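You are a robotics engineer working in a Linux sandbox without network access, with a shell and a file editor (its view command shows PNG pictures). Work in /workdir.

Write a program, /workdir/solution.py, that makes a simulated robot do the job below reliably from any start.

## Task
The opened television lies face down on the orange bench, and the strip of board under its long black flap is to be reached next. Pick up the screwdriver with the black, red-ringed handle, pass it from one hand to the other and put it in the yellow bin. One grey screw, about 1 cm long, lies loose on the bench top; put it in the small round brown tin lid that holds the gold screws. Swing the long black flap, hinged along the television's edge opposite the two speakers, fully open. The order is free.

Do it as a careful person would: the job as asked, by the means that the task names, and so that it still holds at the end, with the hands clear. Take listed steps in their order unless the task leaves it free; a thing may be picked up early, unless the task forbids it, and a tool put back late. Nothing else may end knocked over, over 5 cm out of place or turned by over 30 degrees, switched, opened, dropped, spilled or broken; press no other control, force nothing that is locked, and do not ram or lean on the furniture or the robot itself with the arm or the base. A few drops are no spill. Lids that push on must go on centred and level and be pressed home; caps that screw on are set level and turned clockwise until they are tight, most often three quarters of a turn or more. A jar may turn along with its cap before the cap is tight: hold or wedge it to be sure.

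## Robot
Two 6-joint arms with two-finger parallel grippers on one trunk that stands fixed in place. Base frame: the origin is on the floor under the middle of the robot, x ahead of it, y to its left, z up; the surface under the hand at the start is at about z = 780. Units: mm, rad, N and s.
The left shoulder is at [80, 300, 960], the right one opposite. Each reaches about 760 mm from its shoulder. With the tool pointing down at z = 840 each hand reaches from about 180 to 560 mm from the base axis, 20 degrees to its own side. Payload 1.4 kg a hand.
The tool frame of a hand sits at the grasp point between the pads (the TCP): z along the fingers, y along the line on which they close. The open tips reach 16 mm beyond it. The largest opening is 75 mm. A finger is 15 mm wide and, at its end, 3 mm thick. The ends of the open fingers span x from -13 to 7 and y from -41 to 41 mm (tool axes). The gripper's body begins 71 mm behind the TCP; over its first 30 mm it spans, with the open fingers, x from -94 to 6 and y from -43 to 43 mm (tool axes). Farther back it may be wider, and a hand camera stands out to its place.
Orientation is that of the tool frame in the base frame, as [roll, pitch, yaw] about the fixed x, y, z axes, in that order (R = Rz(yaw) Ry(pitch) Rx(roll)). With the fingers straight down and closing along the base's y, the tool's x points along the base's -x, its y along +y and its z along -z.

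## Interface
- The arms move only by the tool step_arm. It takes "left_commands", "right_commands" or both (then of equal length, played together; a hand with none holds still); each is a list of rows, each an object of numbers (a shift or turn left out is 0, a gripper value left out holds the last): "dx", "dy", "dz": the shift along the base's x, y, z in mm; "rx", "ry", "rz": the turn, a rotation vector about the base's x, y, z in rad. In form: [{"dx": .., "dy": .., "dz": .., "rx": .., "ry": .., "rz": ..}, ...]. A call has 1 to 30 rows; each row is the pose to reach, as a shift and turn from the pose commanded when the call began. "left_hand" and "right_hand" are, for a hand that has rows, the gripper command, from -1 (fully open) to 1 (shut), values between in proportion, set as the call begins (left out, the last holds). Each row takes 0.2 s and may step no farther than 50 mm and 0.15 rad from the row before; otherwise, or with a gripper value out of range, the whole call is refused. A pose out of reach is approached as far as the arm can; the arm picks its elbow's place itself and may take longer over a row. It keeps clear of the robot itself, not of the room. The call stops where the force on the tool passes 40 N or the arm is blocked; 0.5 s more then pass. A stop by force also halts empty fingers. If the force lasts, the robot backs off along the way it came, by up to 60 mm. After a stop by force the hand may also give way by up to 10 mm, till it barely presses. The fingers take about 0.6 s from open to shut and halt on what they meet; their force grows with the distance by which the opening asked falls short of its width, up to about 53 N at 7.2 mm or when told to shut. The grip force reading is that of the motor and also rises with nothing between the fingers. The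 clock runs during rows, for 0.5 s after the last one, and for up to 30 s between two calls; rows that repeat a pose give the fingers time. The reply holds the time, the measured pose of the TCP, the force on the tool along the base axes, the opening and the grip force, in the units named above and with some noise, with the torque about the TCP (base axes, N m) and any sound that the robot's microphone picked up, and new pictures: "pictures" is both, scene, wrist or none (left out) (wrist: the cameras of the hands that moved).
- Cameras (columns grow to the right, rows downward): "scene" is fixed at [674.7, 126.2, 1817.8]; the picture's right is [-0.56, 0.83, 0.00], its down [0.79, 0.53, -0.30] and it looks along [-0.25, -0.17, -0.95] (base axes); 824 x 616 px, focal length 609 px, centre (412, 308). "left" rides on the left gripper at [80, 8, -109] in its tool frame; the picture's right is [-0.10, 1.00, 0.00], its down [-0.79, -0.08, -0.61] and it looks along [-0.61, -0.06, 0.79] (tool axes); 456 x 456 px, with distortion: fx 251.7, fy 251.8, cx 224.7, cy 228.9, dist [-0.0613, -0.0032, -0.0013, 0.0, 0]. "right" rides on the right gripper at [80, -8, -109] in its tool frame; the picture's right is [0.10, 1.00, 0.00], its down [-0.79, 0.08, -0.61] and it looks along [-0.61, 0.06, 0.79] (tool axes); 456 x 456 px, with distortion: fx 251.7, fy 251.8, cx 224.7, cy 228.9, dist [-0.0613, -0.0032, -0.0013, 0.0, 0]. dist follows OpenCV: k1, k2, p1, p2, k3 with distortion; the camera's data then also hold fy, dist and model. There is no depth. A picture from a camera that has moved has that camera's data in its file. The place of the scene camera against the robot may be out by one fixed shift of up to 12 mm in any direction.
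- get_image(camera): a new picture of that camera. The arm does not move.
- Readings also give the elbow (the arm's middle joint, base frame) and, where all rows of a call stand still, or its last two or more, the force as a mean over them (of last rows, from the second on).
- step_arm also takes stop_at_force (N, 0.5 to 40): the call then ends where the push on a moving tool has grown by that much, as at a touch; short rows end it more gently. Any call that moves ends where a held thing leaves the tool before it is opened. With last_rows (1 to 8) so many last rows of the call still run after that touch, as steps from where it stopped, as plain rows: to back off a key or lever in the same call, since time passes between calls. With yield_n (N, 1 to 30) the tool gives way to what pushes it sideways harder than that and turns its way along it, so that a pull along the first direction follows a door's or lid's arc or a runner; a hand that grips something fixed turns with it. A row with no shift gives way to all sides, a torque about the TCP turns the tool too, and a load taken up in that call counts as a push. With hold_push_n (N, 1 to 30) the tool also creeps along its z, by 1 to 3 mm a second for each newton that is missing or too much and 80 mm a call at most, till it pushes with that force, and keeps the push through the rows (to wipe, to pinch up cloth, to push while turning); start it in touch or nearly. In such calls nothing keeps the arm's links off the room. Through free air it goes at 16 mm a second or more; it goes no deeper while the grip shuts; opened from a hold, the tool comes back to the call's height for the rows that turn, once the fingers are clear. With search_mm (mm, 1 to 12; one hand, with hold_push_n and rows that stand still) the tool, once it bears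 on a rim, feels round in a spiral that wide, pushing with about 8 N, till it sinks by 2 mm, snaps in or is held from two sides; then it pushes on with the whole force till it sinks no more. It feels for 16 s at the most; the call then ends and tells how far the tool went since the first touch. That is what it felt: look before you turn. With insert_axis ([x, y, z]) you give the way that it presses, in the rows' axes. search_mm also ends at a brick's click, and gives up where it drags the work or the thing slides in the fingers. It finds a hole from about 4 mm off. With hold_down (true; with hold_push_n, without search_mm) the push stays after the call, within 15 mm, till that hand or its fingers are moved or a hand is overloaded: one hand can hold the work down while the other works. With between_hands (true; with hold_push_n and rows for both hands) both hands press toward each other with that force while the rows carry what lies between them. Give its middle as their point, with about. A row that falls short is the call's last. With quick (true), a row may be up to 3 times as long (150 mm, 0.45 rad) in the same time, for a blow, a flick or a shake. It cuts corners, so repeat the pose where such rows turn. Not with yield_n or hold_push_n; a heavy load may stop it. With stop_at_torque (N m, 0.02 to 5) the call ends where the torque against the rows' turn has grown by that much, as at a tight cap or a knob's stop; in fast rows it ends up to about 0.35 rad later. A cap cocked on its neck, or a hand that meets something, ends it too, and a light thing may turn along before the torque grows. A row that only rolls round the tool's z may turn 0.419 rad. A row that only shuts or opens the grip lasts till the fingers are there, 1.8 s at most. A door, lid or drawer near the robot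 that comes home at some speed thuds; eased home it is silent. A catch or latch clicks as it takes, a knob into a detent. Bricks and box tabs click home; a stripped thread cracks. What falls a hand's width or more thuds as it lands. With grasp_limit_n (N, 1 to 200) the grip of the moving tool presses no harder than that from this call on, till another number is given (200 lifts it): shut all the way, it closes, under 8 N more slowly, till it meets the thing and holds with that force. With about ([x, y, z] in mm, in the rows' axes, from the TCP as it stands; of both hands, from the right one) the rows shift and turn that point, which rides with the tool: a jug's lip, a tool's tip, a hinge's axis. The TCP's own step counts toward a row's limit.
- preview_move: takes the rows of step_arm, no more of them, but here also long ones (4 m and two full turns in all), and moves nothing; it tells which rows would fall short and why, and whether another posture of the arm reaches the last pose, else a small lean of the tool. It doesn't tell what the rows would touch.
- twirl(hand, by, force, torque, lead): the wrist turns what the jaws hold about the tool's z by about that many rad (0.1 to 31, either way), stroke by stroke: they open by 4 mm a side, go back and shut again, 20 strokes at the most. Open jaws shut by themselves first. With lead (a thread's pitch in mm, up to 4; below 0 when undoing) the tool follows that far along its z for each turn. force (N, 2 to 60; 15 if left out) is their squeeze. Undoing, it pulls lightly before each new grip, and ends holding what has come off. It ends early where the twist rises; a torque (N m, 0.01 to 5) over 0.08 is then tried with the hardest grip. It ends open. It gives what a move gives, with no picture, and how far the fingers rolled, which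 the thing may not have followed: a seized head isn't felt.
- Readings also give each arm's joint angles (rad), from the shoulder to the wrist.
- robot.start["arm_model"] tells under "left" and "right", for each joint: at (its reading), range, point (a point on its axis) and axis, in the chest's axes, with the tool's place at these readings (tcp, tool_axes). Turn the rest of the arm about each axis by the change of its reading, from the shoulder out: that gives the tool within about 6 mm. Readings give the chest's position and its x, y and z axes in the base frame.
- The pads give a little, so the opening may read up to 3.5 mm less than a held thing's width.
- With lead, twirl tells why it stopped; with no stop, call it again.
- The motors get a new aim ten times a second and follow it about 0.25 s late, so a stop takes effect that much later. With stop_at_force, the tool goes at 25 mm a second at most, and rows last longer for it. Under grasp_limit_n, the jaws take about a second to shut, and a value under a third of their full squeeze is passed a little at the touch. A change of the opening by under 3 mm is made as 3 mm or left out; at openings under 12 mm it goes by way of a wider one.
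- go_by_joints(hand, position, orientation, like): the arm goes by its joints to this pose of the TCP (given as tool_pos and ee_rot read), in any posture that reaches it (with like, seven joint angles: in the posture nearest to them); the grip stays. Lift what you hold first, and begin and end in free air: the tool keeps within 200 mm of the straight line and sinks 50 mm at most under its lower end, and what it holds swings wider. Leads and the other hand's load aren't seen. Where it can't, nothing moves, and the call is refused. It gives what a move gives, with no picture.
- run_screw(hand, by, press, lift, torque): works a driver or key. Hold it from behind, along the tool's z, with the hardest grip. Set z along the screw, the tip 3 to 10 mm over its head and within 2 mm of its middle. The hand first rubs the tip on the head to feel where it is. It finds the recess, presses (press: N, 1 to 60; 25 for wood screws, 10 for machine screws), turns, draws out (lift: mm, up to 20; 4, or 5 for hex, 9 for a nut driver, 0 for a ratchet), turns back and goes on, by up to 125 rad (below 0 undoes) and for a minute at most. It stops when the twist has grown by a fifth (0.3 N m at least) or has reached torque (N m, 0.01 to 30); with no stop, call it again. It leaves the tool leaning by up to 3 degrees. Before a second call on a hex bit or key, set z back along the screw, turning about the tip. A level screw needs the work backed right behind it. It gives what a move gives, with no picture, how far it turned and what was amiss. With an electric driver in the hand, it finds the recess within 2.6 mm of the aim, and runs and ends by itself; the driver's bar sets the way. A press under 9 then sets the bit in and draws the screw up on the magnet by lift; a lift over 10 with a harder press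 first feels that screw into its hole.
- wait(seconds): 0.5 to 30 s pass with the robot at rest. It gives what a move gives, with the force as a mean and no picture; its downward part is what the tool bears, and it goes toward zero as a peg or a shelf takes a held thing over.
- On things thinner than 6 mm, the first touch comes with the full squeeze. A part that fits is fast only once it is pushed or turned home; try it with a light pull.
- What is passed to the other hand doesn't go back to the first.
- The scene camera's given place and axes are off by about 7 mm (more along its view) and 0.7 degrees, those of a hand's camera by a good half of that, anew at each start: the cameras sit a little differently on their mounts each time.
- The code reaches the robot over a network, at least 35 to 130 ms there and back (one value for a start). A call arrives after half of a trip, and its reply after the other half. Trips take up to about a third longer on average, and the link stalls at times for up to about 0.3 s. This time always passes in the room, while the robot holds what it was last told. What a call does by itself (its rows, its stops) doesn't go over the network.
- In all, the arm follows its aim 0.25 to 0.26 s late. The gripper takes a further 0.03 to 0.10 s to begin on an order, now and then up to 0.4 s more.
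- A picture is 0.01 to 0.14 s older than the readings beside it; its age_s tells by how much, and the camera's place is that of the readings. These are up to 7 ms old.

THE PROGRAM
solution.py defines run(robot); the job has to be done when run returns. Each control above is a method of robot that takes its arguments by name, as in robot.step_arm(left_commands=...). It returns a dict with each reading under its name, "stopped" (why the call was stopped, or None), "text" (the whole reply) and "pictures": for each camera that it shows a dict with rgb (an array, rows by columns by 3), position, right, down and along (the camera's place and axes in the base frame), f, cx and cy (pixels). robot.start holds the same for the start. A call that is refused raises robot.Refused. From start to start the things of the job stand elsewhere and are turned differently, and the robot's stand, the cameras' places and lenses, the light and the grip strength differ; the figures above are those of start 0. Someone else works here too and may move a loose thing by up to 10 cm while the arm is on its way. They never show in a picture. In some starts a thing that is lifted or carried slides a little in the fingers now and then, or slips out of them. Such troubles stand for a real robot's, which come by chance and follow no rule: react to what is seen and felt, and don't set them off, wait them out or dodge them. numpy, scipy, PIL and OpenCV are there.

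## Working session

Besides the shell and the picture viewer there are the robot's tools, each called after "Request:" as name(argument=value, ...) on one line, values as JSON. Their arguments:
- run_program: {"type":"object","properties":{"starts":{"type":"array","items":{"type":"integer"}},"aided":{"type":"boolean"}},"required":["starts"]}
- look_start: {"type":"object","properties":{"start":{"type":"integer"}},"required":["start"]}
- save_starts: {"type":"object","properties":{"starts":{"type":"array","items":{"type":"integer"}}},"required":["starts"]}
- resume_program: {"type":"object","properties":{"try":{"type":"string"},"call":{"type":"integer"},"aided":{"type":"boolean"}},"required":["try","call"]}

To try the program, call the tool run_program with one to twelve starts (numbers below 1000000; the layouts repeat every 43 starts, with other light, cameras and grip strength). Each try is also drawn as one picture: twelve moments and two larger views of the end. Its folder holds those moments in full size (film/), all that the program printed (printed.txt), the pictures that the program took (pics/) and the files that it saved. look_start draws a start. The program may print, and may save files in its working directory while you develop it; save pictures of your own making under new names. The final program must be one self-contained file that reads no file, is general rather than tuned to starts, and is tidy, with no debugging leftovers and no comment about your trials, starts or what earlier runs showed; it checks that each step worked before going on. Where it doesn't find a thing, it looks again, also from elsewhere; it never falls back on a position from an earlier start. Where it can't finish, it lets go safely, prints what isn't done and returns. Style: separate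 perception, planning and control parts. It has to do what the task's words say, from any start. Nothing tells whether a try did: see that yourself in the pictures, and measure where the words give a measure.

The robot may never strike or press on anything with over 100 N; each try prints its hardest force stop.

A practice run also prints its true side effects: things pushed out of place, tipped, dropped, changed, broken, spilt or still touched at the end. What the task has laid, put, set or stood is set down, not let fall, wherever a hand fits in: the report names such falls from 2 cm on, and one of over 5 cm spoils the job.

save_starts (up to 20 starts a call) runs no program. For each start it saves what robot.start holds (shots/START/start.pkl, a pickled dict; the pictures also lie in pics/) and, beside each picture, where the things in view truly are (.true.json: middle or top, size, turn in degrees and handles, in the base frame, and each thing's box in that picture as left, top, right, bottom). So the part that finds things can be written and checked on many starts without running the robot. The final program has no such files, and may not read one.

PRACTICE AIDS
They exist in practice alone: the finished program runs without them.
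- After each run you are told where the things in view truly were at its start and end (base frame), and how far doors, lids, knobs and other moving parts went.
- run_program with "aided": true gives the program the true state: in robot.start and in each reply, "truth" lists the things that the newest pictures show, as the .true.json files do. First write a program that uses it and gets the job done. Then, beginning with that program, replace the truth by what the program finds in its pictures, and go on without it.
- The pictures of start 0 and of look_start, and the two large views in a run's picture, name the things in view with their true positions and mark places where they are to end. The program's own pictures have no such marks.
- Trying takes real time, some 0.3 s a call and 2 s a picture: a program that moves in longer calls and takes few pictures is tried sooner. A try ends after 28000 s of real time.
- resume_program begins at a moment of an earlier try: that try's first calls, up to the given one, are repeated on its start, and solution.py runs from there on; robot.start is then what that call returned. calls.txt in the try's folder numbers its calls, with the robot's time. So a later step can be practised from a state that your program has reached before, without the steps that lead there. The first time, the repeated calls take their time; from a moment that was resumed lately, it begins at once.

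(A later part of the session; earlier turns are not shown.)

```bash
cd /workdir; cat src/c_things.py
```

```text
# =================================================================================================
# Perception: the things
# =================================================================================================

def circle(radius, z, count=24):
    return np.array([radius * heading(a) + z * UP for a in np.arange(count) * 2 * np.pi / count])


@dataclass(frozen=True)
class Sighting:
    """A pose, and what the view that shows it best makes of it."""
    pose: Pose
    clarity: float          # mean contrast along the outline, as far as that is in view
    seen: float             # share of the outline that is in view


class Shape:
    """A convex thing that lies flat and stands out by its colour."""

    corners: np.ndarray
    LEAST_CLARITY: float
    LEAST_SEEN = 0.5
    WIDTHS = (8, 4, 2)

    def likeness(self, view):
        raise NotImplementedError

    def guesses(self, view):
        raise NotImplementedError

    def all_guesses(self, views):
        return [guess for view in views for guess in self.guesses(view)]

    def fit(self, views, guesses):
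        """The best pose next to any of the guesses, from coarse to fine."""
        radius = np.linalg.norm(self.corners[:, :2], axis=1).max()
        height = guesses[0].p[2]
        images = [(view, self.likeness(view), view.free) for view in views]

        def pose(x):
            return Pose.flat([x[0], x[1], height], x[2] / radius)

        def score(x):
            corners = pose(x).apply(self.corners)
            return sum(outline.contrast(corners) for outline in outlines) / len(views)

        trials = [np.r_[guess.p[:2], guess.yaw * radius] for guess in guesses]
        for width in self.WIDTHS:
            outlines = [Outline(*image, max(1.3, width / image[0].pixel_size(guesses[0].p)))
                        for image in images]
            peaks = sorted((climb(score, x, width) for x in trials), key=lambda peak: -peak[1])
            trials = [x for x, _ in peaks[:4]]
        best = pose(trials[0])
        steps = [outline.steps(best.apply(self.corners)) for outline in outlines]
        return Sighting(best, *max((np.mean(rise * seen) / max(seen.mean(), 0.3), seen.mean())
                                   for rise, seen in steps))

    def find(self, view, expected=None):
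        """The thing's pose in a view, or None."""
        guesses = ([expected] if expected else []) + self.guesses(view)
        if not guesses:
            return None
        sighting = self.fit([view], guesses)
        good = sighting.clarity > self.LEAST_CLARITY and sighting.seen > self.LEAST_SEEN
        return sighting.pose if good else None


def stands_out(view, likeness, area, z, inside, around, yaws=(0.0,)):
    """The pose at which the points `inside` most exceed all groups of points `around` but one."""
    image = blurred(view.sample(likeness, area.points(z)), 1.0)

    def mean_at(points, yaw):
        cells = np.round(points[:, :2] @ rotation(UP * yaw)[:2, :2].T / area.step).astype(int)
        half = abs(cells).max(0)
        kernel = np.zeros(2 * half + 1, np.float32)
        np.add.at(kernel, tuple((cells + half).T), 1 / len(cells))
        return cv2.filter2D(image, -1, kernel, borderType=cv2.BORDER_CONSTANT)

    scores = np.array([mean_at(inside, yaw) - np.sort([mean_at(g, yaw) for g in around], 0)[-2]
                       for yaw in yaws])
    turn, row, column = np.unravel_index(scores.argmax(), scores.shape)
    return area.point(row, column, z), yaws[turn]


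class Bin(Shape):
    """Its x runs along its length, towards the low end."""

    HALF_LENGTH, HALF_WIDTH, HEIGHT, WALL = 88, 62, 75, 3
    LEAST_CLARITY = 0.35
    WIDTHS = (20, 8, 3)
    corners = np.vstack([grid([-88, 0, 88], [-62, 0, 62], [0, 55]),
                         grid([-88, -36, 16, 68], [-62, 0, 62], [75])])

    def likeness(self, view):
        """Yellow, with the hole filled that its label leaves."""
        yellow = view.colours.yellow
        solid = ndimage.binary_fill_holes(cv2.dilate(np.uint8(yellow > 0.5), disc(2)))
        return np.maximum(yellow, cv2.erode(np.uint8(solid), disc(3)))

    def guesses(self, view):
        count, _, boxes, middles = cv2.connectedComponentsWithStats(view.yellow_patches)
        if count < 2:
            return []
        places = view.on_plane(middles[1:], BENCH_Z + self.HEIGHT / 2)
        sizes = boxes[1:, cv2.CC_STAT_AREA] * view.pixel_size(places) ** 2 * WORKSPACE.holds(places)
        x, y, _ = places[sizes.argmax()]
        turns = np.arange(12) * 30 * DEG
        return [Pose.flat([x, y, BENCH_Z], yaw) for yaw in turns] if sizes.max() > 5000 else []


class Lid:
    """Known by the two circles of its rim and its floor; on bare wood its colour tells little."""

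    RADIUS, HEIGHT = 25, 9
    FLOOR_Z = BENCH_Z + 1
    RANGE = Area(290, 760, -580, 80, 1.25)
    LEAST_ROUNDNESS = 0.4
    LEAST_GREYNESS = 0.25

    @classmethod
    def roundness(cls, view, area, z, radius):
        """For each place, how well the edges in the plane `z` follow a circle about it."""
        points = area.points(z)
        image = view.sample(np.log(view.rgb.astype(np.float32) + 15), points)
        down, across = np.gradient(blurred(image, 0.7), area.step, axis=(0, 1))
        edges = ((down + 1j * across) ** 2).sum(2) / ((down ** 2 + across ** 2).sum(2) + 0.06 ** 2)
        edges *= cv2.erode(view.sample(view.free, points), disc(2))
        half = int((radius + 4) / area.step)
        x, y = np.mgrid[-half:half + 1, -half:half + 1] * area.step
        ring = np.exp(-(np.hypot(x, y) - radius) ** 2 / 2)
        kernel = ring / ring.sum() * np.exp(2j * np.arctan2(y, x))
        return sum(cv2.filter2D(part(edges), -1, part(kernel)) for part in (np.real, np.imag))

    @classmethod
    def rate(cls, view, area):
        colours = view.colours
        brown = band(colours.hue, 15, 70, 5) * band(colours.saturation, 0.12, 0.85, 0.08)
        brown = blurred(view.sample(brown * (1 - colours.orange * (colours.hue < 22)),
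                                    area.points(cls.FLOOR_Z)), 10 / area.step)
        rim = cls.roundness(view, area, BENCH_Z + cls.HEIGHT, cls.RADIUS - 0.5)
        floor = cls.roundness(view, area, cls.FLOOR_Z, cls.RADIUS - 0.5)
        return (rim + floor) / 2 * ramp(brown, 0.1, 0.4)

    @classmethod
    def find(cls, view, area=RANGE):
        """The middle of the lid's floor, or None."""
        for _ in range(2):
            rating = cls.rate(view, area)
            place = area.point(*np.unravel_index(rating.argmax(), rating.shape), cls.FLOOR_Z)
            area = Area.around(place, 40, 0.7)
        cls.last = rating.max()
        return place if rating.max() > cls.LEAST_ROUNDNESS else None

    @classmethod
    def greyness(cls, view, place):
        """How much the greyest spot in the lid stands out from its brown, its gold and its shade."""
        points = Area.around(place, cls.RADIUS + 5, 0.5).points(cls.FLOOR_Z + 4)
        inside = np.linalg.norm((points - place)[..., :2], axis=-1) < cls.RADIUS - 3
        inside &= cv2.erode(view.sample(view.free, points), disc(5)) > 0
        if not inside.any():
            return 0.0
        image = blurred(view.sample(view.rgb.astype(np.float32), points), 2)
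        red, green, blue = np.log(image[inside] + 12).T
        grey = blue - red - 0.4 * np.maximum(np.median(green) - green, 0)
        return float(grey.max() - np.median(grey))


class Flap(Shape):
    """Its origin is the middle of the hinge, its y the hinge's axis; x points off the television."""

    HALF_LENGTH, WIDTH = 160, 31
    HINGE_Z = BENCH_Z + 24
    SHUT, OPEN = 15 * DEG, 145 * DEG
    LEAST_CLARITY = 0.25
    LEAST_SEEN = 0.35

    def __init__(self, angle=SHUT):
        self.corners = np.array([self.across(angle, radius) + y * Y_AXIS for radius in (0, self.WIDTH)
                                 for y in np.linspace(-self.HALF_LENGTH, self.HALF_LENGTH, 5)])

    @staticmethod
    def across(angle, radius):
        return radius * np.array([-np.cos(angle), 0, np.sin(angle)])

    @classmethod
    def is_open(cls, views, pose):
        """When open, it hides the cloth that lies behind the television."""
        points = pose.apply([[cls.across(cls.OPEN, radius) + y * Y_AXIS for y in range(-150, 151, 5)]
                             for radius in (20, 23, 26)])
        seen = sum(view.sample(view.free, points).sum() for view in views)
        cloth = sum(view.sample(view.colours.teal * view.free, points).sum() for view in views)
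        note('flap seen', seen, cloth)
        return cloth < 0.3 * seen

    def likeness(self, view):
        red, green, _ = cv2.split(blurred(view.rgb.astype(np.float32), 0.7) + 8)
        neutral = ramp(red / green, 0.65, 0.9) * ramp(-red / green, -1.6, -1.3)
        return neutral * ramp(-view.colours.value / view.colours.light, -0.7, -0.45)

    def guesses(self, view):
        along = np.arange(-150, 151, 6)
        ends = [grid([-8, 0, 8], side * np.array([168, 174])) for side in (-1, 1)]
        sides = [grid([u], half) for u in (-34, 26) for half in np.split(along[1:], 2)]
        place, yaw = stands_out(view, self.likeness(view) * view.free, Area(450, 830, -150, 640, 3.0),
                                self.HINGE_Z + 4, grid([-8, 0, 8], along), ends + sides,
                                np.arange(-24, 25, 3) * DEG)
        hinge = place + heading(yaw) * self.WIDTH / 2
        return [Pose.flat([*hinge[:2], self.HINGE_Z], yaw)]


class Screwdriver:
    """Known by the red rings of its black handle. Its x runs from the butt to the tip."""

    LENGTH, HANDLE, RADIUS = 129, 89, 9.5
    THINNEST = 13                       # of the parts of the handle that give a safe hold
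    RINGS = np.array([2.0, 32.5, 55.0, 87.5])
    RING_RADII = np.array([8.0, 7.7, 5.3, 5.6])
    RING_FACES = np.array([0, 0, 0, 1.06])      # red that faces the tip, against red that faces outward
    BLACK = np.array([12.0, 22.0, 43.0, 66.0, 76.0])
    PIECES = [grid([0, HANDLE], [-9.5, 9.5], [-9.5, 9.5]), grid([HANDLE, LENGTH], [-2, 2], [-2, 2])]

    @staticmethod
    def pose(butt, direction):
        x = unit(direction)
        y = unit(np.cross(UP, x))
        return Pose(np.array(butt, float), np.array([x, y, np.cross(x, y)]).T)

    @classmethod
    def ring_pixels(cls, view, pose):
        """Where the middles of the rings' visible parts are seen."""
        axis = pose.R[:, 0]
        middles = pose.p + np.outer(cls.RINGS, axis)
        ahead = (view.pose.p - middles) @ axis
        outward = view.pose.p - middles - np.outer(ahead, axis)
        face = cls.RING_FACES * np.maximum(ahead, 0)
        shift = outward * (cls.RING_RADII * np.pi / 4)[:, None] + np.outer(1.5 * face, axis)
        return view.project(middles + shift / (np.linalg.norm(outward, axis=1) + face)[:, None])

    @staticmethod
    def red_spots(view, whole=True):
        """Column, row and length of each red spot; with `whole`, of those wholly in view."""
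        red = view.colours.red
        labels, count = ndimage.label(red > 0.3)
        hidden = cv2.dilate(1 - view.free, disc(1), borderValue=1) * whole
        index = np.arange(1, count + 1)
        sizes = ndimage.sum(red, labels, index)
        index = index[(sizes > 1) & (sizes < 1500) & (ndimage.sum(hidden, labels, index) == 0)]
        members, spots = ndimage.value_indices(labels, ignore_value=0), []
        for label in index:
            pixels, weights = np.array(members[label][::-1]), red[members[label]]
            spread = np.linalg.eigvalsh(np.cov(pixels, aweights=weights, bias=True))[1]
            spots.append([*np.average(pixels, 1, weights), np.sqrt(12 * spread + 1)])
        return np.reshape(spots, (-1, 3))

    @classmethod
    def paired(cls, view, pose, spots, reach):
        """Indices of the rings that have a red spot within `reach` mm, and those spots."""
        if not len(spots):
            return np.zeros(0, int), spots
        gaps, nearest = cKDTree(spots[:, :2]).query(cls.ring_pixels(view, pose))
        rings = np.flatnonzero(gaps * view.pixel_size(pose.p) < reach)
        return rings, spots[nearest[rings]]

    @classmethod
    def find(cls, view, height):
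        """The pose of the screwdriver if it lies level at about this height, else None.

        Of the two inner rings, the one nearer to the butt is the wider.
        """
        spots = cls.red_spots(view)
        if len(spots) < 3:
            return None
        places = view.on_plane(spots[:, :2], height + 5) - 5 * UP
        dark = ramp(-view.colours.value / view.colours.light, -0.6, -0.4)
        best, least_miss = None, 2.5
        for i, j in permutations(range(len(spots)), 2):
            span = places[j] - places[i]
            spaced = 0.75 < np.linalg.norm(span) / (cls.RINGS[2] - cls.RINGS[1]) < 1.3
            if not (spaced and 0.98 < spots[i, 2] / spots[j, 2] < 1.8):
                continue
            pose = cls.pose(places[i] - unit(span) * cls.RINGS[1], span)
            if len(cls.paired(view, pose, spots, 11)[0]) < 3:
                continue
            pose = cls.fit([view], pose, [20, 20, 12, 20, 3])
            rings, seen = cls.paired(view, pose, spots, 11)
            black = view.sample(dark, pose.apply(np.outer(cls.BLACK, X_AXIS))[None], 1.0).mean()
            if len(rings) < 3 or black < 0.7:
                continue
            miss = np.linalg.norm(cls.ring_pixels(view, pose)[rings] - seen[:, :2], axis=1).mean()
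            if miss < least_miss:
                best, least_miss = pose, miss
        return best

    @classmethod
    def fit(cls, views, guess, slack, whole=True):
        """Refines a pose by the rings that the views show.

        `slack` is how far it may be off: along the guess's three axes, and by how much the
        handle's two ends may differ along its y and z.
        """
        pairs = [(view, *cls.paired(view, guess, cls.red_spots(view, whole), 11)) for view in views]

        def pose(x):
            half = np.r_[cls.HANDLE, x[3:]] / 2
            middle = x[:3] + X_AXIS * cls.HANDLE / 2
            return cls.pose(guess.apply(middle - half), guess.R @ half)

        def misses(x):
            return np.concatenate([(cls.ring_pixels(view, pose(x))[rings] - spots[:, :2]).ravel()
                                   for view, rings, spots in pairs] + [x / slack])

        return pose(optimize.least_squares(misses, np.zeros(5), loss="soft_l1").x)

    @classmethod
    def track(cls, view, guess, slack):
        """The pose near `guess`, though it may have slid lengthwise, that a view shows; or None."""
        spots, best, best_score = cls.red_spots(view, whole=False), None, 0.9
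        for slide in (0, -9, 9, -18, 18):
            pose = cls.fit([view], guess.shifted(slide * guess.R[:, 0]), slack, whole=False)
            rings, seen = cls.paired(view, pose, spots, 4)
            misses = np.linalg.norm(cls.ring_pixels(view, pose)[rings] - seen[:, :2], axis=1)
            moved = np.linalg.norm(pose.p - guess.p) + 50 * np.linalg.norm(pose.R[:, 0] - guess.R[:, 0])
            score = np.sum(1 / (1 + misses ** 2 / 9)) - moved / 40
            if score > best_score:
                best, best_score = pose, score
                cls.last = (rings, misses.round(1), round(moved, 1))
        return best


def consensus(values, weights):
    """A weighted median along the first axis; zero where nothing has weight."""
    order = np.argsort(values, 0)
    values = np.take_along_axis(values, order, 0)
    totals = np.take_along_axis(np.broadcast_to(weights, values.shape), order, 0).cumsum(0)
    middles = [np.take_along_axis(values, (totals >= share * totals[-1]).argmax(0)[None], 0)[0]
               for share in (0.4, 0.6)]
    return np.mean(middles, 0) * (totals[-1] > 0)


@dataclass(frozen=True)
class Speck:
    """A small grey spot on the bench: the screw if it stands proud, else a mark in the paint."""
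    place: np.ndarray
    strength: float
    views: int
    bare: float             # share of the bench's own colours around it

    SURE = 0.075

    @property
    def merit(self):
        proud = band(self.place[2] - BENCH_Z, 3, 10, 1.5)
        return self.strength * (0.1 + proud) * ramp(self.views, 0.5, 3) * ramp(self.bare, 0.4, 0.9)


class Screw:
    LENGTH, HEAD_HEIGHT = 10, 5
    SIZE = 2.1                  # scale of the spot that its head makes
    HEIGHTS = BENCH_Z + np.arange(-3, 13.0)

    @classmethod
    def spottiness(cls, view, area, z):
        """Round spots that are greyer, but not much lighter, than what is around them."""
        red, _, blue = cv2.split(np.log(view.rgb.astype(np.float32) + 12))
        points = area.points(z)
        grey = blurred(view.sample(blue - 1.4 * red, points), cls.SIZE / area.step)
        (xx, xy), (_, yy) = (np.gradient(slope, area.step) for slope in np.gradient(grey, area.step))
        return cls.SIZE ** 2 * (-(xx + yy) / 2 - np.hypot((xx - yy) / 2, xy))

    @classmethod
    def weight(cls, view, area, z, hiding):
        """How much a view tells about each place: nothing where it is hidden, little from afar."""
        points = area.points(z)
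        hidden = view.outline(hiding, 2) | view.yellow_patches | np.uint8(view.colours.teal > 0.5)
        free = view.sample(view.free & ~hidden, points)
        return cv2.erode(free, disc(5 / area.step)) / view.pixel_size(points) ** 2

    @classmethod
    def specks(cls, views, area, hiding, allowed, count=16):
        """The strongest spots in an area, each at the height at which the views agree on it."""
        z = BENCH_Z + 6
        weights = np.array([cls.weight(view, area, z, hiding) for view in views])
        spots = consensus(np.array([cls.spottiness(view, area, z) for view in views]), weights)
        spots *= ramp((weights > 0).sum(0), 0.5, 3) * allowed(area.points(z))
        rows, columns = np.nonzero((spots == cv2.dilate(spots, disc(5 / area.step))) & (spots > 0))
        strongest = np.argsort(-spots[rows, columns])[:count]
        return [cls.examine([view for view, w in zip(views, weights[:, row, column]) if w],
                            area.point(row, column, z))
                for row, column in zip(rows[strongest], columns[strongest])]

    @classmethod
    def spot(cls, view, expected, reach):
        """Place and strength of the strongest spot within `reach` of where the screw is expected."""
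        area = Area.around(expected, reach + 9, 0.4)
        points = area.points(expected[2])
        apart = np.linalg.norm(points - expected, axis=-1)
        spots = cls.spottiness(view, area, expected[2]) * (apart < reach)
        return points[np.unravel_index(spots.argmax(), spots.shape)], float(spots.max())

    @classmethod
    def examine(cls, views, place):
        area = Area.around(place, 14, 0.5)
        weights = np.array([view.pixel_size(place) ** -2 for view in views])
        spots = np.array([[cls.spottiness(view, area, z) for z in cls.HEIGHTS] for view in views])
        spots = spots[:, :, 16:-16, 16:-16]
        stack = np.average(np.sqrt(np.maximum(spots, 0)), 0, weights)
        level, row, column = np.unravel_index(stack.argmax(), stack.shape)
        place = area.point(row + 16, column + 16, cls.HEIGHTS[level])
        around = (np.vstack([circle(7, BENCH_Z), circle(10, BENCH_Z)]) + place * [1, 1, 0])[None]
        bare = np.max([view.sample(view.colours.bench, around)[0] for view in views], 0).mean()
        strength = consensus(spots[:, level, row, column], weights)
        return Speck(place, float(strength), len(views), float(bare))
```

```bash
cd /workdir; cat src/d_planning.py src/e_control.py
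```

```text
# =================================================================================================
# Planning
# =================================================================================================

@dataclass(frozen=True)
class Block:
    """An upright box that reaches down without end; its pose is the middle of its top."""
    pose: Pose
    half_length: float
    half_width: float

    @staticmethod
    def on(frame, x, y, top, half_length, half_width):
        middle = frame.apply([x, y, 0])
        return Block(Pose(np.array([*middle[:2], top]), frame.R), half_length, half_width)

    def distance(self, points):
        local = self.pose.local(points)
        beyond = np.c_[abs(local[:, :2]) - [self.half_length, self.half_width], local[:, 2]]
        return np.linalg.norm(np.maximum(beyond, 0), axis=1) + np.minimum(beyond.max(1), 0)


class Layout:
    """Where the things were last seen, and the room that they take."""

    TELEVISION_TOP = BENCH_Z + 19

    def __init__(self):
        self.flap = self.bin = self.lid = None

    def television(self):
        """Its back, its main board and the row of speakers."""
        if self.flap is None:
            return []
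        return [Block.on(self.flap, -172, 0, self.TELEVISION_TOP, 178, 276),
                Block.on(self.flap, -198, -48, BENCH_Z + 46, 90, 96),
                Block.on(self.flap, -318, 0, BENCH_Z + 40, 20, 185)]

    def bin_walls(self):
        if self.bin is None:
            return []
        length, width, wall = Bin.HALF_LENGTH, Bin.HALF_WIDTH, Bin.WALL / 2
        top = BENCH_Z + Bin.HEIGHT
        return [block for side in (-1, 1)
                for block in (Block.on(self.bin, side * (length - wall), 0, top, wall, width),
                              Block.on(self.bin, 0, side * (width - wall), top, length, wall))]

    def blocks(self, with_lid=True):
        bench = Block(Pose.flat([0, 0, BENCH_Z], 0), np.inf, np.inf)
        blocks = [bench] + self.television() + self.bin_walls()
        if with_lid and self.lid is not None:
            blocks += [Block.on(Pose.flat(self.lid, yaw), 0, 0, BENCH_Z + Lid.HEIGHT,
                                Lid.RADIUS, Lid.RADIUS / 2) for yaw in np.arange(3) * 60 * DEG]
        return blocks

    def floor_at(self, point):
        """The height of the surface under a point: the television's back, or the bench."""
        on_top = any(block.distance([[*point[:2], BENCH_Z]])[0] < 0 for block in self.television())
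        return self.TELEVISION_TOP if on_top else BENCH_Z

    def in_bin(self, points):
        local = abs(self.bin.local(points))
        return (local[..., 0] < Bin.HALF_LENGTH) & (local[..., 1] < Bin.HALF_WIDTH)

    def on_open_bench(self, points):
        """Which points lie to the right of the television, and neither in the lid nor the bin."""
        clear = (self.flap.local(points)[..., 1] < -277) & ~self.in_bin(points)
        return clear & (np.linalg.norm((points - self.lid)[..., :2], axis=-1) > Lid.RADIUS + 8)

    def free_spots(self):
        """Places to set something down: the television's bare corner, then the open bench."""
        bench = self.flap.apply(grid([-220, -140], range(-360, -700, -70), [BENCH_Z - Flap.HINGE_Z]))
        corner = self.flap.apply([-220, -215, self.TELEVISION_TOP - Flap.HINGE_Z])
        return [corner, *bench[~self.in_bin(bench)]]


def spread_over(pieces, spacing=7.0):
    """Points all over convex pieces, their corners among them."""
    points = []
    for corners in pieces:
        for a, b in combinations(corners, 2):
            points.append(np.linspace(a, b, int(np.linalg.norm(b - a) / spacing) + 2))
    points = np.vstack(pieces + points)
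    return points[np.unique(np.round(points / spacing), axis=0, return_index=True)[1]]


class Body:
    """A hand with its camera, its wrist and its load, as points in the tool frame."""

    CAMERA = np.array([80.0, 0, -109])
    FIXED = [grid([70, 104], [-26, 26], [-136, -102]), grid([0, 80], [-12, 12], [-150, -125]),
             np.vstack([circle(65, z, 8) - 44 * X_AXIS for z in (-200, -150)])]
    NEAR_TIP = 35

    def __init__(self, opening, load=()):
        hand, held = spread_over(hand_pieces(opening) + self.FIXED), [np.zeros((0, 3))]
        if load:
            held = [spread_over(list(load))]
        self.points = np.vstack([hand] + held)
        from_tip = np.linalg.norm(self.points - TIP, axis=1)
        self.upper = (from_tip > self.NEAR_TIP + opening / 2) & (np.arange(len(from_tip)) < len(hand))
        self.doubt = 0.03 * from_tip

    def lowest(self, axes):
        """Height of the lowest point over the middle of the fingers' ends."""
        return float(((self.points - TIP) @ axes[2]).min())

    def landed(self, pose, floor):
        """The pose moved up or down till the lowest point is at the height `floor`."""
        return pose.at_height(floor - self.lowest(pose.R))

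    def clearance(self, pose, blocks, may_land=True):
        """The least gap to the blocks; the fingers and the load may land on those beneath them."""
        points = pose.apply(self.points)
        bottom, gaps = points[:, 2].min(), []
        for block in blocks:
            beneath = may_land and block.pose.p[2] < bottom + 3
            chosen = self.upper if beneath else slice(None)
            gaps.append((block.distance(points[chosen]) - self.doubt[chosen]).min())
        return min(gaps)

    def sight(self, pose, blocks):
        """By how much the camera's line of sight to the fingers' ends passes the blocks."""
        line = pose.apply(np.linspace(TIP, self.CAMERA, 40)[3:])
        return min((block.distance(line).min() for block in blocks), default=np.inf)


def best_pose(arm, options, body, blocks, screens=(), least_gap=2.0):
    """Of (cost, pose) options the cheapest one that is clear, in reach and not behind `screens`."""
    rated = []
    for cost, pose in options:
        gap = body.clearance(pose, blocks)
        if gap > least_gap:
            hidden = body.sight(pose, screens) < 6
            rated.append((cost + max(18 - gap, 0) ** 2 / 40 + 8 * hidden, pose))
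    for _, pose in sorted(rated, key=lambda option: option[0]):
        if arm.reaches(pose) and arm.reaches(pose.at_height(SAFE_Z)):
            return pose
    raise Trouble(f"the {arm.side} hand has no clear way to {np.round(options[0][1].tip)}")


def hover_pose(arm, tip, turn):
    """A pose that looks down from `tip`, turned by `turn` if the arm can, and as upright as it can."""
    for share, lean in product((1, 0), range(0, 55, 5)):
        pose = Pose.of_tip(tip, hand_axes(arm.chain.azimuth(tip) + share * turn, lean * DEG))
        if arm.reaches(pose):
            return pose
    return Pose.of_tip(tip - 60 * heading(arm.chain.azimuth(tip)), pose.R)


def pinch_options(arm, point, opening, depth):
    """Hand poses with `point` between the pads and the fingers' lowest corner `depth` under it."""
    azimuth, options = arm.chain.azimuth(point), []
    corners = grid([-TIP_HALF_WIDTH, TIP_HALF_WIDTH], [-opening / 2, opening / 2], [0])
    for turn, lean, tilt in product(range(-105, 106, 15), range(-20, 41, 10), range(-20, 21, 10)):
        axes = hand_axes(azimuth + turn * DEG, lean * DEG, tilt * DEG)
        height = -depth - (corners @ axes[2]).min()
        behind = axes[:, 2] * height / axes[2, 2]
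        cost = (turn / 90) ** 2 + (lean / 20) ** 2 + (tilt / 10) ** 2
        options.append((cost, Pose.of_tip(point + behind, axes)))
    return options


def handle_grasp(screwdriver, station, axes, beyond=6.5):
    """The pose that has the handle between the pads, `station` mm from its butt."""
    return Pose.of_tip(screwdriver.apply(station * X_AXIS) + beyond * axes[:, 2], axes)


def handle_options(arm, screwdriver, stations):
    """Grasps of a lying screwdriver; `stations` has one for each way round that the hand can be."""
    options = []
    for (way, station), lean, tilt in product(stations.items(), range(-10, 31, 5), range(-30, 31, 5)):
        yaw = yaw_of(-way * screwdriver.R[:, 0])
        turn = wrapped(yaw - arm.chain.azimuth(screwdriver.p)) / DEG
        cost = (turn / 90) ** 2 + (lean / 12) ** 2 + (tilt / 15) ** 2 + 30 * (way < 0)
        axes = hand_axes(yaw, lean * DEG, tilt * DEG)
        options.append((cost, handle_grasp(screwdriver, station, axes, 6.5 - abs(tilt) / 5)))
    return options


def holding_level(held, station, point, axes):
    """The tool pose for a held screwdriver with its `station` at `point`.

    `axes` are those of a hand that would hold it squarely across its fingers.
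    """
    along = held.R[:, 0] * np.sign(held.R[0, 0])
    across = unit(Y_AXIS - along * along[1])
    tool = axes @ np.array([along, across, np.cross(along, across)])
    return Pose(point - tool @ held.apply(station * X_AXIS), tool)


def bin_options(arm, bin, held, body):
    """Tool poses that lay a held screwdriver on the floor of the bin."""
    options = []
    for half_turn, skew, shift, pitch, tilt in product((0, 180), (-20, 0, 20), (-12, 0, 12),
                                                       (-8, 0, 8), (-10, 0, 10)):
        yaw = bin.yaw + (half_turn + skew) * DEG
        turn = wrapped(yaw - arm.chain.azimuth(bin.p)) / DEG
        pose = holding_level(held, Screwdriver.LENGTH / 2, bin.apply(shift * X_AXIS),
                             hand_axes(yaw, pitch * DEG, tilt * DEG))
        cost = (turn / 90) ** 2 + abs(skew) / 20 + abs(shift) / 24 + abs(pitch) / 3 + abs(tilt) / 10
        options.append((cost, body.landed(pose, BENCH_Z + Bin.WALL)))
    return options


def resting_options(arm, places, held, body):
    """Tool poses that lay a held screwdriver down, best with its tip towards the arm."""
    options = []
    for (rank, place), turn, pitch in product(enumerate(places), range(-110, 111, 10), (0, 10)):
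        azimuth = arm.chain.azimuth(place)
        pose = holding_level(held, Screwdriver.HANDLE / 2, place,
                             hand_axes(azimuth + turn * DEG, pitch * DEG))
        away = (pose @ held).R[:, 0] @ heading(azimuth)
        options.append((10 * away + pitch / 5 + rank / 2, body.landed(pose, place[2])))
    return options


@dataclass(frozen=True)
class Handover:
    """Both hands hold the handle from above, each tilted to its own side, at its two ends."""
    giver: Pose
    taker_axes: np.ndarray

    TILT, TAKER_LEAN = 55 * DEG, 25 * DEG
    HEIGHT = BENCH_Z + 68

    @classmethod
    def plan(cls, giver, taker, layout, held, station):
        """Over the bare part of the television, low and as far from its edge as the arms allow."""
        body, blocks = Body(giver.opening, giver.load), layout.blocks()
        middle = layout.flap.apply([-200, -215, 0])
        for back, pitch, rise in product(range(0, 160, 20), (0, 10), (0, 20, 40)):
            point = np.array([middle[0] - back, middle[1], cls.HEIGHT + rise])
            giver_axes, taker_axes = (rotation(-Y_AXIS * pitch * DEG) @ hand_axes(0, 0, side * cls.TILT)
                                      for side in (-1, 1))
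            pose = holding_level(held, Screwdriver.HANDLE / 2, point, giver_axes)
            taker_axes = taker_axes @ rotation(-Y_AXIS * cls.TAKER_LEAN)
            grasp = handle_grasp(pose @ held, station, taker_axes)
            if (giver.reaches(pose) and taker.reaches(grasp)
                    and body.clearance(pose, blocks, may_land=False) > 12
                    and Body(FULL_OPENING / 2).clearance(grasp, blocks, may_land=False) > 12):
                return cls(pose, taker_axes)
        raise Trouble("the hands have no clear place to meet")


def travel_height(body, start, goal, blocks, least):
    """The lowest height of the fingers' ends, from `least` up, at which the way between is clear."""
    way = [start.towards(goal, share) for share in np.linspace(0, 1, 12)]
    for height in np.arange(least, SAFE_Z, 10):
        if all(body.clearance(pose.at_height(height), blocks, may_land=False) > 10 for pose in way):
            return height
    return SAFE_Z


# =================================================================================================
# Control
# =================================================================================================

class Trouble(Exception):
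    """A step that did not work out."""


class Halted(Trouble):
    """The robot ended a move by itself."""


def succeeds(action, *arguments, **options):
    """Does something, and reports rather than raises what goes wrong."""
    try:
        action(*arguments, **options)
    except Exception as trouble:
        print(f"{type(trouble).__name__}: {trouble}")
        return False
    return True


class Arm:
    """Moves one arm to true poses, against its joints' friction and reading errors."""

    FRICTION = np.array([4, 13, 10, 7, 3, 5]) * 1e-3     # how far each joint trails its command
    STILL = 0.0006                                       # joint changes below this are left out
    MOST_ROWS, LONGEST_ROW = 30, 36
    TOUCH_STEP = 2.0

    def __init__(self, rig, side):
        self.rig, self.side = rig, side
        self.chain = rig.map.chains[side]
        self.posture = Posture(self.chain.home)
        self.sense()
        self.command = self.posture.q
        self.friction, self.sag = self.FRICTION.copy(), np.zeros(6)
        self.drive = np.zeros(6)                         # the way each joint was last driven
        self.shut, self.load = False, []

    def reading(self, name):
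        return self.rig.readings[f"{self.side}_{name}"]

    def read_pose(self):
        return Pose(np.array(self.reading("tool_pos"), float),
                    Rotation.from_euler("xyz", self.reading("ee_rot")).as_matrix())

    def sense(self):
        q = np.array(self.reading("joint angles"))[Chain.JOINTS]
        tool, read = self.chain.pose(q), self.read_pose()
        miss = np.r_[read.p - tool.p, rotation_vector(read.R @ tool.R.T)]
        weights = np.repeat([1 / 0.1, 1 / 0.0005], 3)
        J = weights[:, None] * self.chain.jacobian(q)
        q = q + np.linalg.solve(J.T @ J + np.eye(6) / 0.001 ** 2, J.T @ (weights * miss))
        self.posture = self.posture.moved_to(q)

    @property
    def opening(self):
        return float(self.reading("opening"))

    @property
    def holding(self):
        return self.shut and self.opening > 0.8

    @property
    def force(self):
        readings = self.rig.readings
        return np.array(readings.get(f"{self.side}_mean force", self.reading("contact_force")))

    @property
    def error(self):
        return self.rig.map.joint_error(self.side, self.posture)

    @property
    def pose(self):
        return self.chain.pose(self.posture.q + self.error)

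    def solve(self, goal):
        """Joint readings that put the tool truly at `goal`, or None."""
        error = self.error
        q = self.chain.solve(goal, self.posture.q, error)
        return self.chain.solve(goal, self.chain.home, error) if q is None else q

    def reaches(self, goal):
        """Whether `goal` is in reach with room to spare for corrections."""
        q = self.solve(goal)
        return q is not None and self.chain.slack(q) > 0.12 and q[2] > 0.75

    def _play(self, targets, **options):
        """Sends joint commands as rows."""
        commands = []
        for a, b in zip([self.command] + targets, targets):
            commands += list(np.linspace(a, b, int(self.chain.distance(a, b) / self.LONGEST_ROW) + 2)[1:])
        for first in range(0, len(commands), self.MOST_ROWS):
            part = commands[first:first + self.MOST_ROWS]
            origin, rows = self.chain.pose(self.command), []
            for pose in map(self.chain.pose, part):
                change = np.r_[pose.p - origin.p, rotation_vector(pose.R @ origin.R.T)]
                rows.append(dict(zip(("dx", "dy", "dz", "rx", "ry", "rz"), map(float, change))))
            reply = self.rig.call("step_arm", **{f"{self.side}_commands": rows}, **options)
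            self.command = part[-1]
            reasons = [reply["stopped"]] + [f"{key}: {reply[key]}" for key in reply if "reach" in key]
            if any(reasons):
                self.command, self.drive = self.posture.q + self.sag, np.zeros(6)
                raise Halted("; ".join(filter(None, reasons)))

    def move(self, goal, speed=130.0, learn=True):
        """Takes the fingers' ends to `goal` on a straight line, at about `speed` mm/s."""
        first, last, error, tip = self.posture.q, self.solve(goal), self.error, self.pose.tip
        if last is None:
            raise Trouble(f"the {self.side} hand cannot reach {np.round(goal.tip)}")
        count = int(max(np.linalg.norm(goal.tip - tip) / 25, abs(last - first).max() / 0.15)) + 2
        shares, corners, posture = np.linspace(0, 1, count), [first], self.posture
        for share in shares[1:]:
            q = first + share * (last - first)
            pose = Pose.of_tip(tip + share * (goal.tip - tip), self.chain.pose(q + error).R)
            straight = self.chain.solve(pose, q, error)
            corners.append(q if straight is None else straight)
            posture = posture.moved_to(corners[-1])
        change = self.rig.map.joint_error(self.side, posture) - error
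        self._follow(corners - np.outer(shares, change), speed, learn)

    def _follow(self, corners, speed, learn):
        """Each joint's command leads it by what friction takes; that is learnt from the readings."""
        lengths = [self.chain.distance(a, b) + 1e-6 for a, b in zip(corners, corners[1:])]
        way = np.r_[0, np.cumsum(lengths)]
        count = int(np.ceil(way[-1] / (0.2 * speed)))
        steps = np.ones(count) if count < 2 else np.r_[0.5, np.ones(count - 1), 0.4, 0.15]
        stations = np.cumsum(steps) / steps.sum() * way[-1]
        path = np.array([np.interp(stations, way, joint) for joint in corners.T]).T

        lead, anchor, sense = self.command - self.posture.q, self.posture.q, np.zeros(6)
        commands = []
        for q in path:
            moves = abs(q - anchor) > self.STILL
            sense = np.where(moves, np.sign(q - anchor), sense)
            anchor = np.where(moves, q, anchor)
            lead = np.where(moves, self.sag + sense * self.friction, lead)
            commands.append(q + lead)
        self.drive = np.where(sense, sense, self.drive)
        self._play(commands + commands[-1:])
        if learn:
            short = np.clip((corners[-1] - self.posture.q) * abs(sense), -0.02, 0.02)
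            self.sag = self.sag + 0.4 * short
            self.friction = np.clip(self.friction + 0.2 * sense * short,
                                    0.3 * self.FRICTION, 2.5 * self.FRICTION)

    def settle(self, goal, tolerance):
        if np.linalg.norm(self.pose.tip - goal.tip) > tolerance:
            self.move(goal, 50)

    def nudge(self, shift):
        """Shifts the command as it stands; returns how far the fingers' ends followed."""
        before = self.chain.pose(self.posture.q).tip
        jacobian = self.chain.jacobian(self.posture.q + self.error, self.pose.tip)
        change = np.linalg.solve(jacobian, np.r_[shift, 0, 0, 0])
        drive = np.where(abs(change) > self.STILL, np.sign(change), self.drive)
        change, self.drive = change + 0.8 * (drive - self.drive) * self.friction, drive
        self._play([self.command + change] * 2)
        return self.chain.pose(self.posture.q).tip - before

    def creep(self, goal, direction, step):
        """Takes the fingers' ends along a line to the point `goal`; False if they are held back."""
        gains = []
        while (ahead := (goal - self.pose.tip) @ direction) > 0.3 * step:
            aside = goal - self.pose.tip - ahead * direction
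            aside *= np.clip(np.linalg.norm(aside) - 0.8, 0, 0.5 * step) / (np.linalg.norm(aside) + 1e-6)
            stride = max(min(step, ahead), step / 2)
            try:
                gains.append(self.nudge(stride * direction + aside) @ direction / stride)
            except Halted:
                return False
            under_way = sum(gains) > 1.2 or len(gains) > 6
            if under_way and len(gains) > 2 and sum(gains[-2:]) < 0.45 and sum(gains[-3:]) < 1.6:
                note('    held back', np.round(gains, 1))
                return False
        return True

    def touch_down(self, most, above=None):
        """Sinks, towards the point `above` if given, till something holds the hand back (True)."""
        tip = self.pose.tip
        x, y, _ = tip if above is None else above
        return not self.creep(np.array([x, y, tip[2] - most]), -UP, self.TOUCH_STEP)

    def grip(self, opening):
        """Sets the opening; 0 shuts the fingers on what is between them."""
        self.shut, self.load = opening == 0, []
        command = float(np.clip(1 - 2 * opening / FULL_OPENING, -1, 1))
        for _ in range(3):
            if succeeds(self._play, [self.command] * 4, **{f"{self.side}_hand": command}):
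                break

    def look(self, register=True):
        picture = self.rig.call("get_image", camera=self.side)["pictures"][self.side]
        pieces = hand_pieces(self.opening) + self.load
        return self.rig.map.add_hand(View(self.side, picture), self.posture, pieces, register)


class Rig:
    """The robot's two arms, its readings and its map."""

    def __init__(self, robot):
        self.robot = robot
        self.readings = dict(robot.start)
        self.map = Map({side: Chain(robot.start, side) for side in ("left", "right")})
        self.left, self.right = self.arms = Arm(self, "left"), Arm(self, "right")
        for arm in self.arms:
            camera = View(arm.side, robot.start["pictures"][arm.side]).pose
            self.map.mounts[arm.side] = arm.read_pose().inverse() @ camera

    def call(self, control, **arguments):
        try:
            reply = getattr(self.robot, control)(**arguments)
        except self.robot.Refused as refusal:
            raise Trouble(f"{control} was refused: {refusal}") from refusal
        if "t" in reply:
            self.readings = dict(reply)
            for arm in self.arms:
                arm.sense()
        return reply

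    def look(self):
        picture = self.call("get_image", camera="scene")["pictures"]["scene"]
        return self.map.add_scene(View("scene", picture))
```

```bash
cd /workdir; sed -n 1,300p src/f_job.py
```

```text
# =================================================================================================
# The job
# =================================================================================================

def note(*words):
    print(*words)


class Step:
    """A part of the job. Each attempt goes on from whatever state the last one left."""

    UNDONE: str
    ATTEMPTS = 8
    MOVED = 12.0                # a thing found this far from its known place has been moved

    def __init__(self, rig, layout):
        self.rig, self.layout = rig, layout
        self.left, self.right = rig.arms
        self.failures = 0

    def attempt(self):
        raise NotImplementedError

    def run(self):
        """Whether the step got done. The hands end empty either way."""
        while self.failures < self.ATTEMPTS:
            if succeeds(self.attempt):
                return True
            self.failures += 1
            succeeds(self.recover)
        for arm in self.rig.arms:
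            if arm.holding:
                succeeds(self.let_go, arm)
        return False

    def recover(self):
        for arm in self.rig.arms:
            if not arm.holding:
                if arm.shut:
                    arm.grip(15)
                if arm.pose.tip[2] < SAFE_Z - 6:
                    self.back_off(arm, 30)
                self.rise(arm)

    def resting_pose(self, arm):
        """A tool pose in which the load lies on a free spot."""
        return arm.pose

    def let_go(self, arm):
        """Sets the load down on a free spot, or failing that on whatever is beneath it."""
        succeeds(lambda: self.travel(arm, self.resting_pose(arm).shifted(15 * UP), LADEN_Z))
        arm.touch_down(arm.pose.tip[2] - BENCH_Z + 10)
        arm.grip(arm.opening + 12)
        self.rise(arm)

    def back_off(self, arm, distance):
        arm.move(arm.pose.shifted(-distance * arm.pose.R[:, 2]), 50, learn=False)

    def rise(self, arm, height=SAFE_Z):
        if arm.pose.tip[2] < height - 6:
            arm.move(arm.pose.at_height(height), 90)

    def travel(self, arm, goal, height=SAFE_Z):
        self.rise(arm, height)
        arm.move(goal.at_height(max(height, goal.tip[2])))
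        if goal.tip[2] < height - 1:
            arm.move(goal, 90)

    def hover(self, arm, point, turn=0.0, height=SAFE_Z):
        """Takes a picture with the fingers above `point`."""
        height = max(height, LADEN_Z) if arm.load else height
        self.travel(arm, hover_pose(arm, np.array([*point[:2], height]), turn * DEG), height)
        return arm.look()

    def park(self, arm):
        side = 1 if arm is self.left else -1
        pose = Pose(np.array([260.0, side * 470, 990]), hand_axes(side * 40 * DEG))
        if np.linalg.norm(arm.pose.p - pose.p) > 30:
            self.travel(arm, pose)

    def bench_row(self, depth):
        """Points to hover over, along the bare part of the bench, `depth` mm behind its front."""
        return [(self.rig.map.front + depth, y) for y in (-40, -140, -240, -340)]

    def fresh_angle(self):
        """A turn of the hand that differs from attempt to attempt, to see things from elsewhere."""
        return (0, 35, -35)[self.failures % 3]

    def looks(self, arm, points):
        """Views one after the other: the scene camera's, then the hand's from above the points."""
        yield self.rig.look()
        for point in points:
            yield self.hover(arm, point, self.fresh_angle())

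    def update_bin(self, view):
        pose = Bin().find(view, self.layout.bin)
        if pose is not None:
            self.layout.bin = pose
        return pose is not None

    def update_lid(self, view):
        place = Lid.find(view)
        if place is not None:
            self.layout.lid = place
        return place is not None

    def seek(self, update, name):
        """Looks over the bench till `update` has found its thing."""
        points = self.bench_row(100) + self.bench_row(230)[::-1]
        if not any(map(update, self.looks(self.right, points))):
            raise Trouble(f"the {name} is nowhere to be seen")

    def check_bin_stays(self):
        before = self.layout.bin
        self.update_bin(self.rig.look())
        if np.linalg.norm(self.layout.bin.p - before.p) > self.MOVED:
            raise Trouble("the bin has been moved")


class Survey(Step):
    """Ties both hands' cameras to the map and finds the large things."""

    UNDONE = "the bench could not be surveyed, so nothing is done"
    ATTEMPTS = 3
    SPOTS = {"left": [(450, 250, 0), (450, 120, 45), (560, 200, -15), (470, 50, 60)],
             "right": [(490, -40, -10), (420, -20, 15), (520, -120, 25), (430, -100, -35)]}

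    def attempt(self):
        for arm in self.rig.arms:
            self.park(arm)
        scene = self.rig.look()
        for arm in self.rig.arms:
            if arm.side not in self.rig.map.calibrated:
                for x, y, turn in self.SPOTS[arm.side]:
                    self.hover(arm, (x, y), turn, SAFE_Z + 20)
                self.rig.map.calibrate(arm.side)
                self.park(arm)
        scene = self.rig.map.add_scene(scene)
        self.layout.flap = Flap().find(scene) or self.seek_flap(scene)
        if not self.update_bin(scene):
            self.seek(self.update_bin, "bin")
        self.update_lid(scene)
        note('layout', self.layout.flap.p, self.layout.bin.p, self.layout.lid, self.left.error / DEG, self.right.error / DEG)

    def seek_flap(self, scene):
        views = [self.hover(self.left, (610, y), self.fresh_angle(), SAFE_Z + 90) for y in (170, 370)]
        self.park(self.left)
        views.append(scene)
        sighting = Flap().fit(views, Flap().all_guesses(views))
        if sighting.clarity < Flap.LEAST_CLARITY / 2:
            raise Trouble("the flap is nowhere to be seen")
        return sighting.pose


class ScrewStep(Step):
    UNDONE = "the grey screw is not in the tin lid"
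    ATTEMPTS = 10
    OPENING, RELEASE = 20, 13
    OVER_GOLD = 8               # the fingers stay this far over the lid's floor, clear of its screws
    CARRY_Z = BENCH_Z + 28

    def __init__(self, rig, layout):
        super().__init__(rig, layout)
        self.arm = self.right
        self.tried = []                 # the places of the specks that the hand went for
        self.taken_at = None            # the tool pose in which it was last picked up

    def attempt(self):
        if self.layout.lid is None:
            self.seek(self.update_lid, "lid")
        if not self.arm.holding:
            if self.taken_at and self.is_in_lid():
                return
            self.pick(self.search())
        self.put()
        if not self.is_in_lid():
            raise Trouble("the screw is not seen in the lid")

    def search(self):
        """The likeliest speck on the bench."""
        area, views, best = Area(self.rig.map.front, 720, -540, 80, 1.0), [], None
        for order, depth in ((1, 50), (-1, 160), (1, 260)):
            views += [self.hover(self.arm, point, self.fresh_angle())
                      for point in self.bench_row(depth)[::order]]
            if len(views) > 4:
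                scene = self.rig.look()
                self.update_bin(scene)
                self.update_lid(scene)
                specks = Screw.specks(views, area, [self.layout.bin.apply(Bin.corners)],
                                      self.layout.on_open_bench)
                specks.sort(key=self.promise, reverse=True)
                note('specks', *[f"{s.place.round()} s{s.strength:.3f} v{s.views} b{s.bare:.2f} {self.promise(s):.3f};" for s in specks[:4]])
                best = max(specks, key=self.promise, default=None)
                if best and self.promise(best) > Speck.SURE:
                    break
        if best is None:
            raise Trouble("the screw is nowhere to be seen")
        return best

    def promise(self, speck):
        tries = sum(np.linalg.norm((speck.place - place)[:2]) < 6 for place in self.tried)
        return speck.merit * 0.5 ** tries

    def pick(self, speck):
        arm, layout = self.arm, self.layout
        place = np.array([*speck.place[:2], BENCH_Z + Screw.HEAD_HEIGHT])
        self.tried.append(place)
        grasp = best_pose(arm, pinch_options(arm, place - UP, self.OPENING, 4), Body(self.OPENING),
                          layout.blocks(), layout.bin_walls())
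        note('grasp', grasp.tip, grasp.R[:, 2], grasp.yaw / DEG, Body(self.OPENING).clearance(grasp, layout.blocks()))
        arm.grip(self.OPENING)
        self.travel(arm, grasp.at_height(SAFE_Z))
        self.check_bin_stays()
        arm.move(grasp.shifted(50 * UP), 90)
        for height, reach in ((22, 8), (10, 5)):
            seen, strength = Screw.spot(arm.look(), place, reach)
            note('aim', arm.pose.tip, seen, round(strength, 3))
            if strength < 0.3 * speck.strength:
                raise Trouble("the screw is not where it was seen")
            grasp, place = grasp.shifted(seen - place), seen
            arm.move(grasp.shifted(height * UP), 60)
        if not arm.touch_down(20, grasp.tip):
            raise Trouble("the fingers did not find the bench")
        note('in tool', arm.pose.local(place), 'lowest', arm.pose.tip[2] + Body(self.OPENING).lowest(arm.pose.R))
        arm.look(register=False)
        arm.grip(0)
        note('opening', arm.opening)
        if not (arm.holding and arm.opening < Screw.LENGTH):
            arm.grip(self.OPENING)
            raise Trouble("the fingers shut beside the screw")
        self.taken_at = arm.pose
        arm.move(arm.pose.shifted(22 * UP), 40, learn=False)

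    def put(self):
        arm, layout = self.arm, self.layout
        self.update_bin(self.rig.look())
        body = Body(self.RELEASE)
        options = pinch_options(arm, layout.lid + (self.OVER_GOLD + 2) * UP, self.RELEASE, 2)
        release = best_pose(arm, options, body, layout.blocks(with_lid=False), layout.bin_walls())
        height = travel_height(body, arm.pose, release, layout.blocks(), self.CARRY_Z)
        note('release', release.tip, release.R[:, 2], release.yaw / DEG, height)
        self.travel(arm, release.at_height(height), height)
        self.check_bin_stays()
        for rise in (16, 7):
            if not arm.holding:
                raise Trouble("the screw has slipped out")
            expected, layout.lid = layout.lid, None
            if not self.update_lid(arm.look()) or np.linalg.norm(layout.lid - expected) > 2 * self.MOVED:
                raise Trouble("the lid is not where it was seen")
            note('lid', layout.lid, Lid.last, arm.opening)
            release = release.shifted(layout.lid - expected)
            arm.move(release.shifted(rise * UP), 50)
        arm.creep(release.tip, -UP, arm.TOUCH_STEP)
        note('at', arm.pose.tip - release.tip)
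        arm.look(register=False)
        if not arm.holding or np.linalg.norm(arm.pose.tip - release.tip) > 7:
            raise Trouble("the screw did not get down into the lid")
        arm.grip(self.RELEASE)
        arm.move(arm.pose.shifted(40 * UP), 50)

    def is_in_lid(self):
        for turn in (None, 30, -30):
            if turn is None and np.linalg.norm(self.arm.pose.tip - self.layout.lid) < 70:
                view = self.arm.look()
            else:
                view = self.hover(self.arm, self.layout.lid, turn or 0)
            if self.update_lid(view):
                strength = Lid.greyness(view, self.layout.lid)
                note('grey in lid', round(strength, 3))
                if strength > Lid.LEAST_GREYNESS:
                    return True
        return False

    def resting_pose(self, arm):
        return self.taken_at


class ScrewdriverStep(Step):
    """The left hand picks it up by one end of its handle, and the right hand takes the other."""

    UNDONE = "the screwdriver is not in the yellow bin"
    OPENING, TAKING, RELEASE = 34, 42, 28
    BUTT, WAIST, NECK = 16, 44, 70      # places to hold it, from its butt
    LYING = [10, 10, 3, 10, 3]          # how far its pose may be off (see Screwdriver.fit)
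    HELD = [8, 1.5, 5, 1.5, 15]
    OFFERED = [4, 4, 4, 3, 3]

    def __init__(self, rig, layout):
        super().__init__(rig, layout)
        self.held = None                # its pose in the frame of the tool that holds it
        self.passed = False

    def attempt(self):
        if not (self.left.holding or self.right.holding):
            arm = self.right if self.passed else self.left
            pose = self.locate(arm)
            if self.passed and self.is_in_bin(pose):
                return
```

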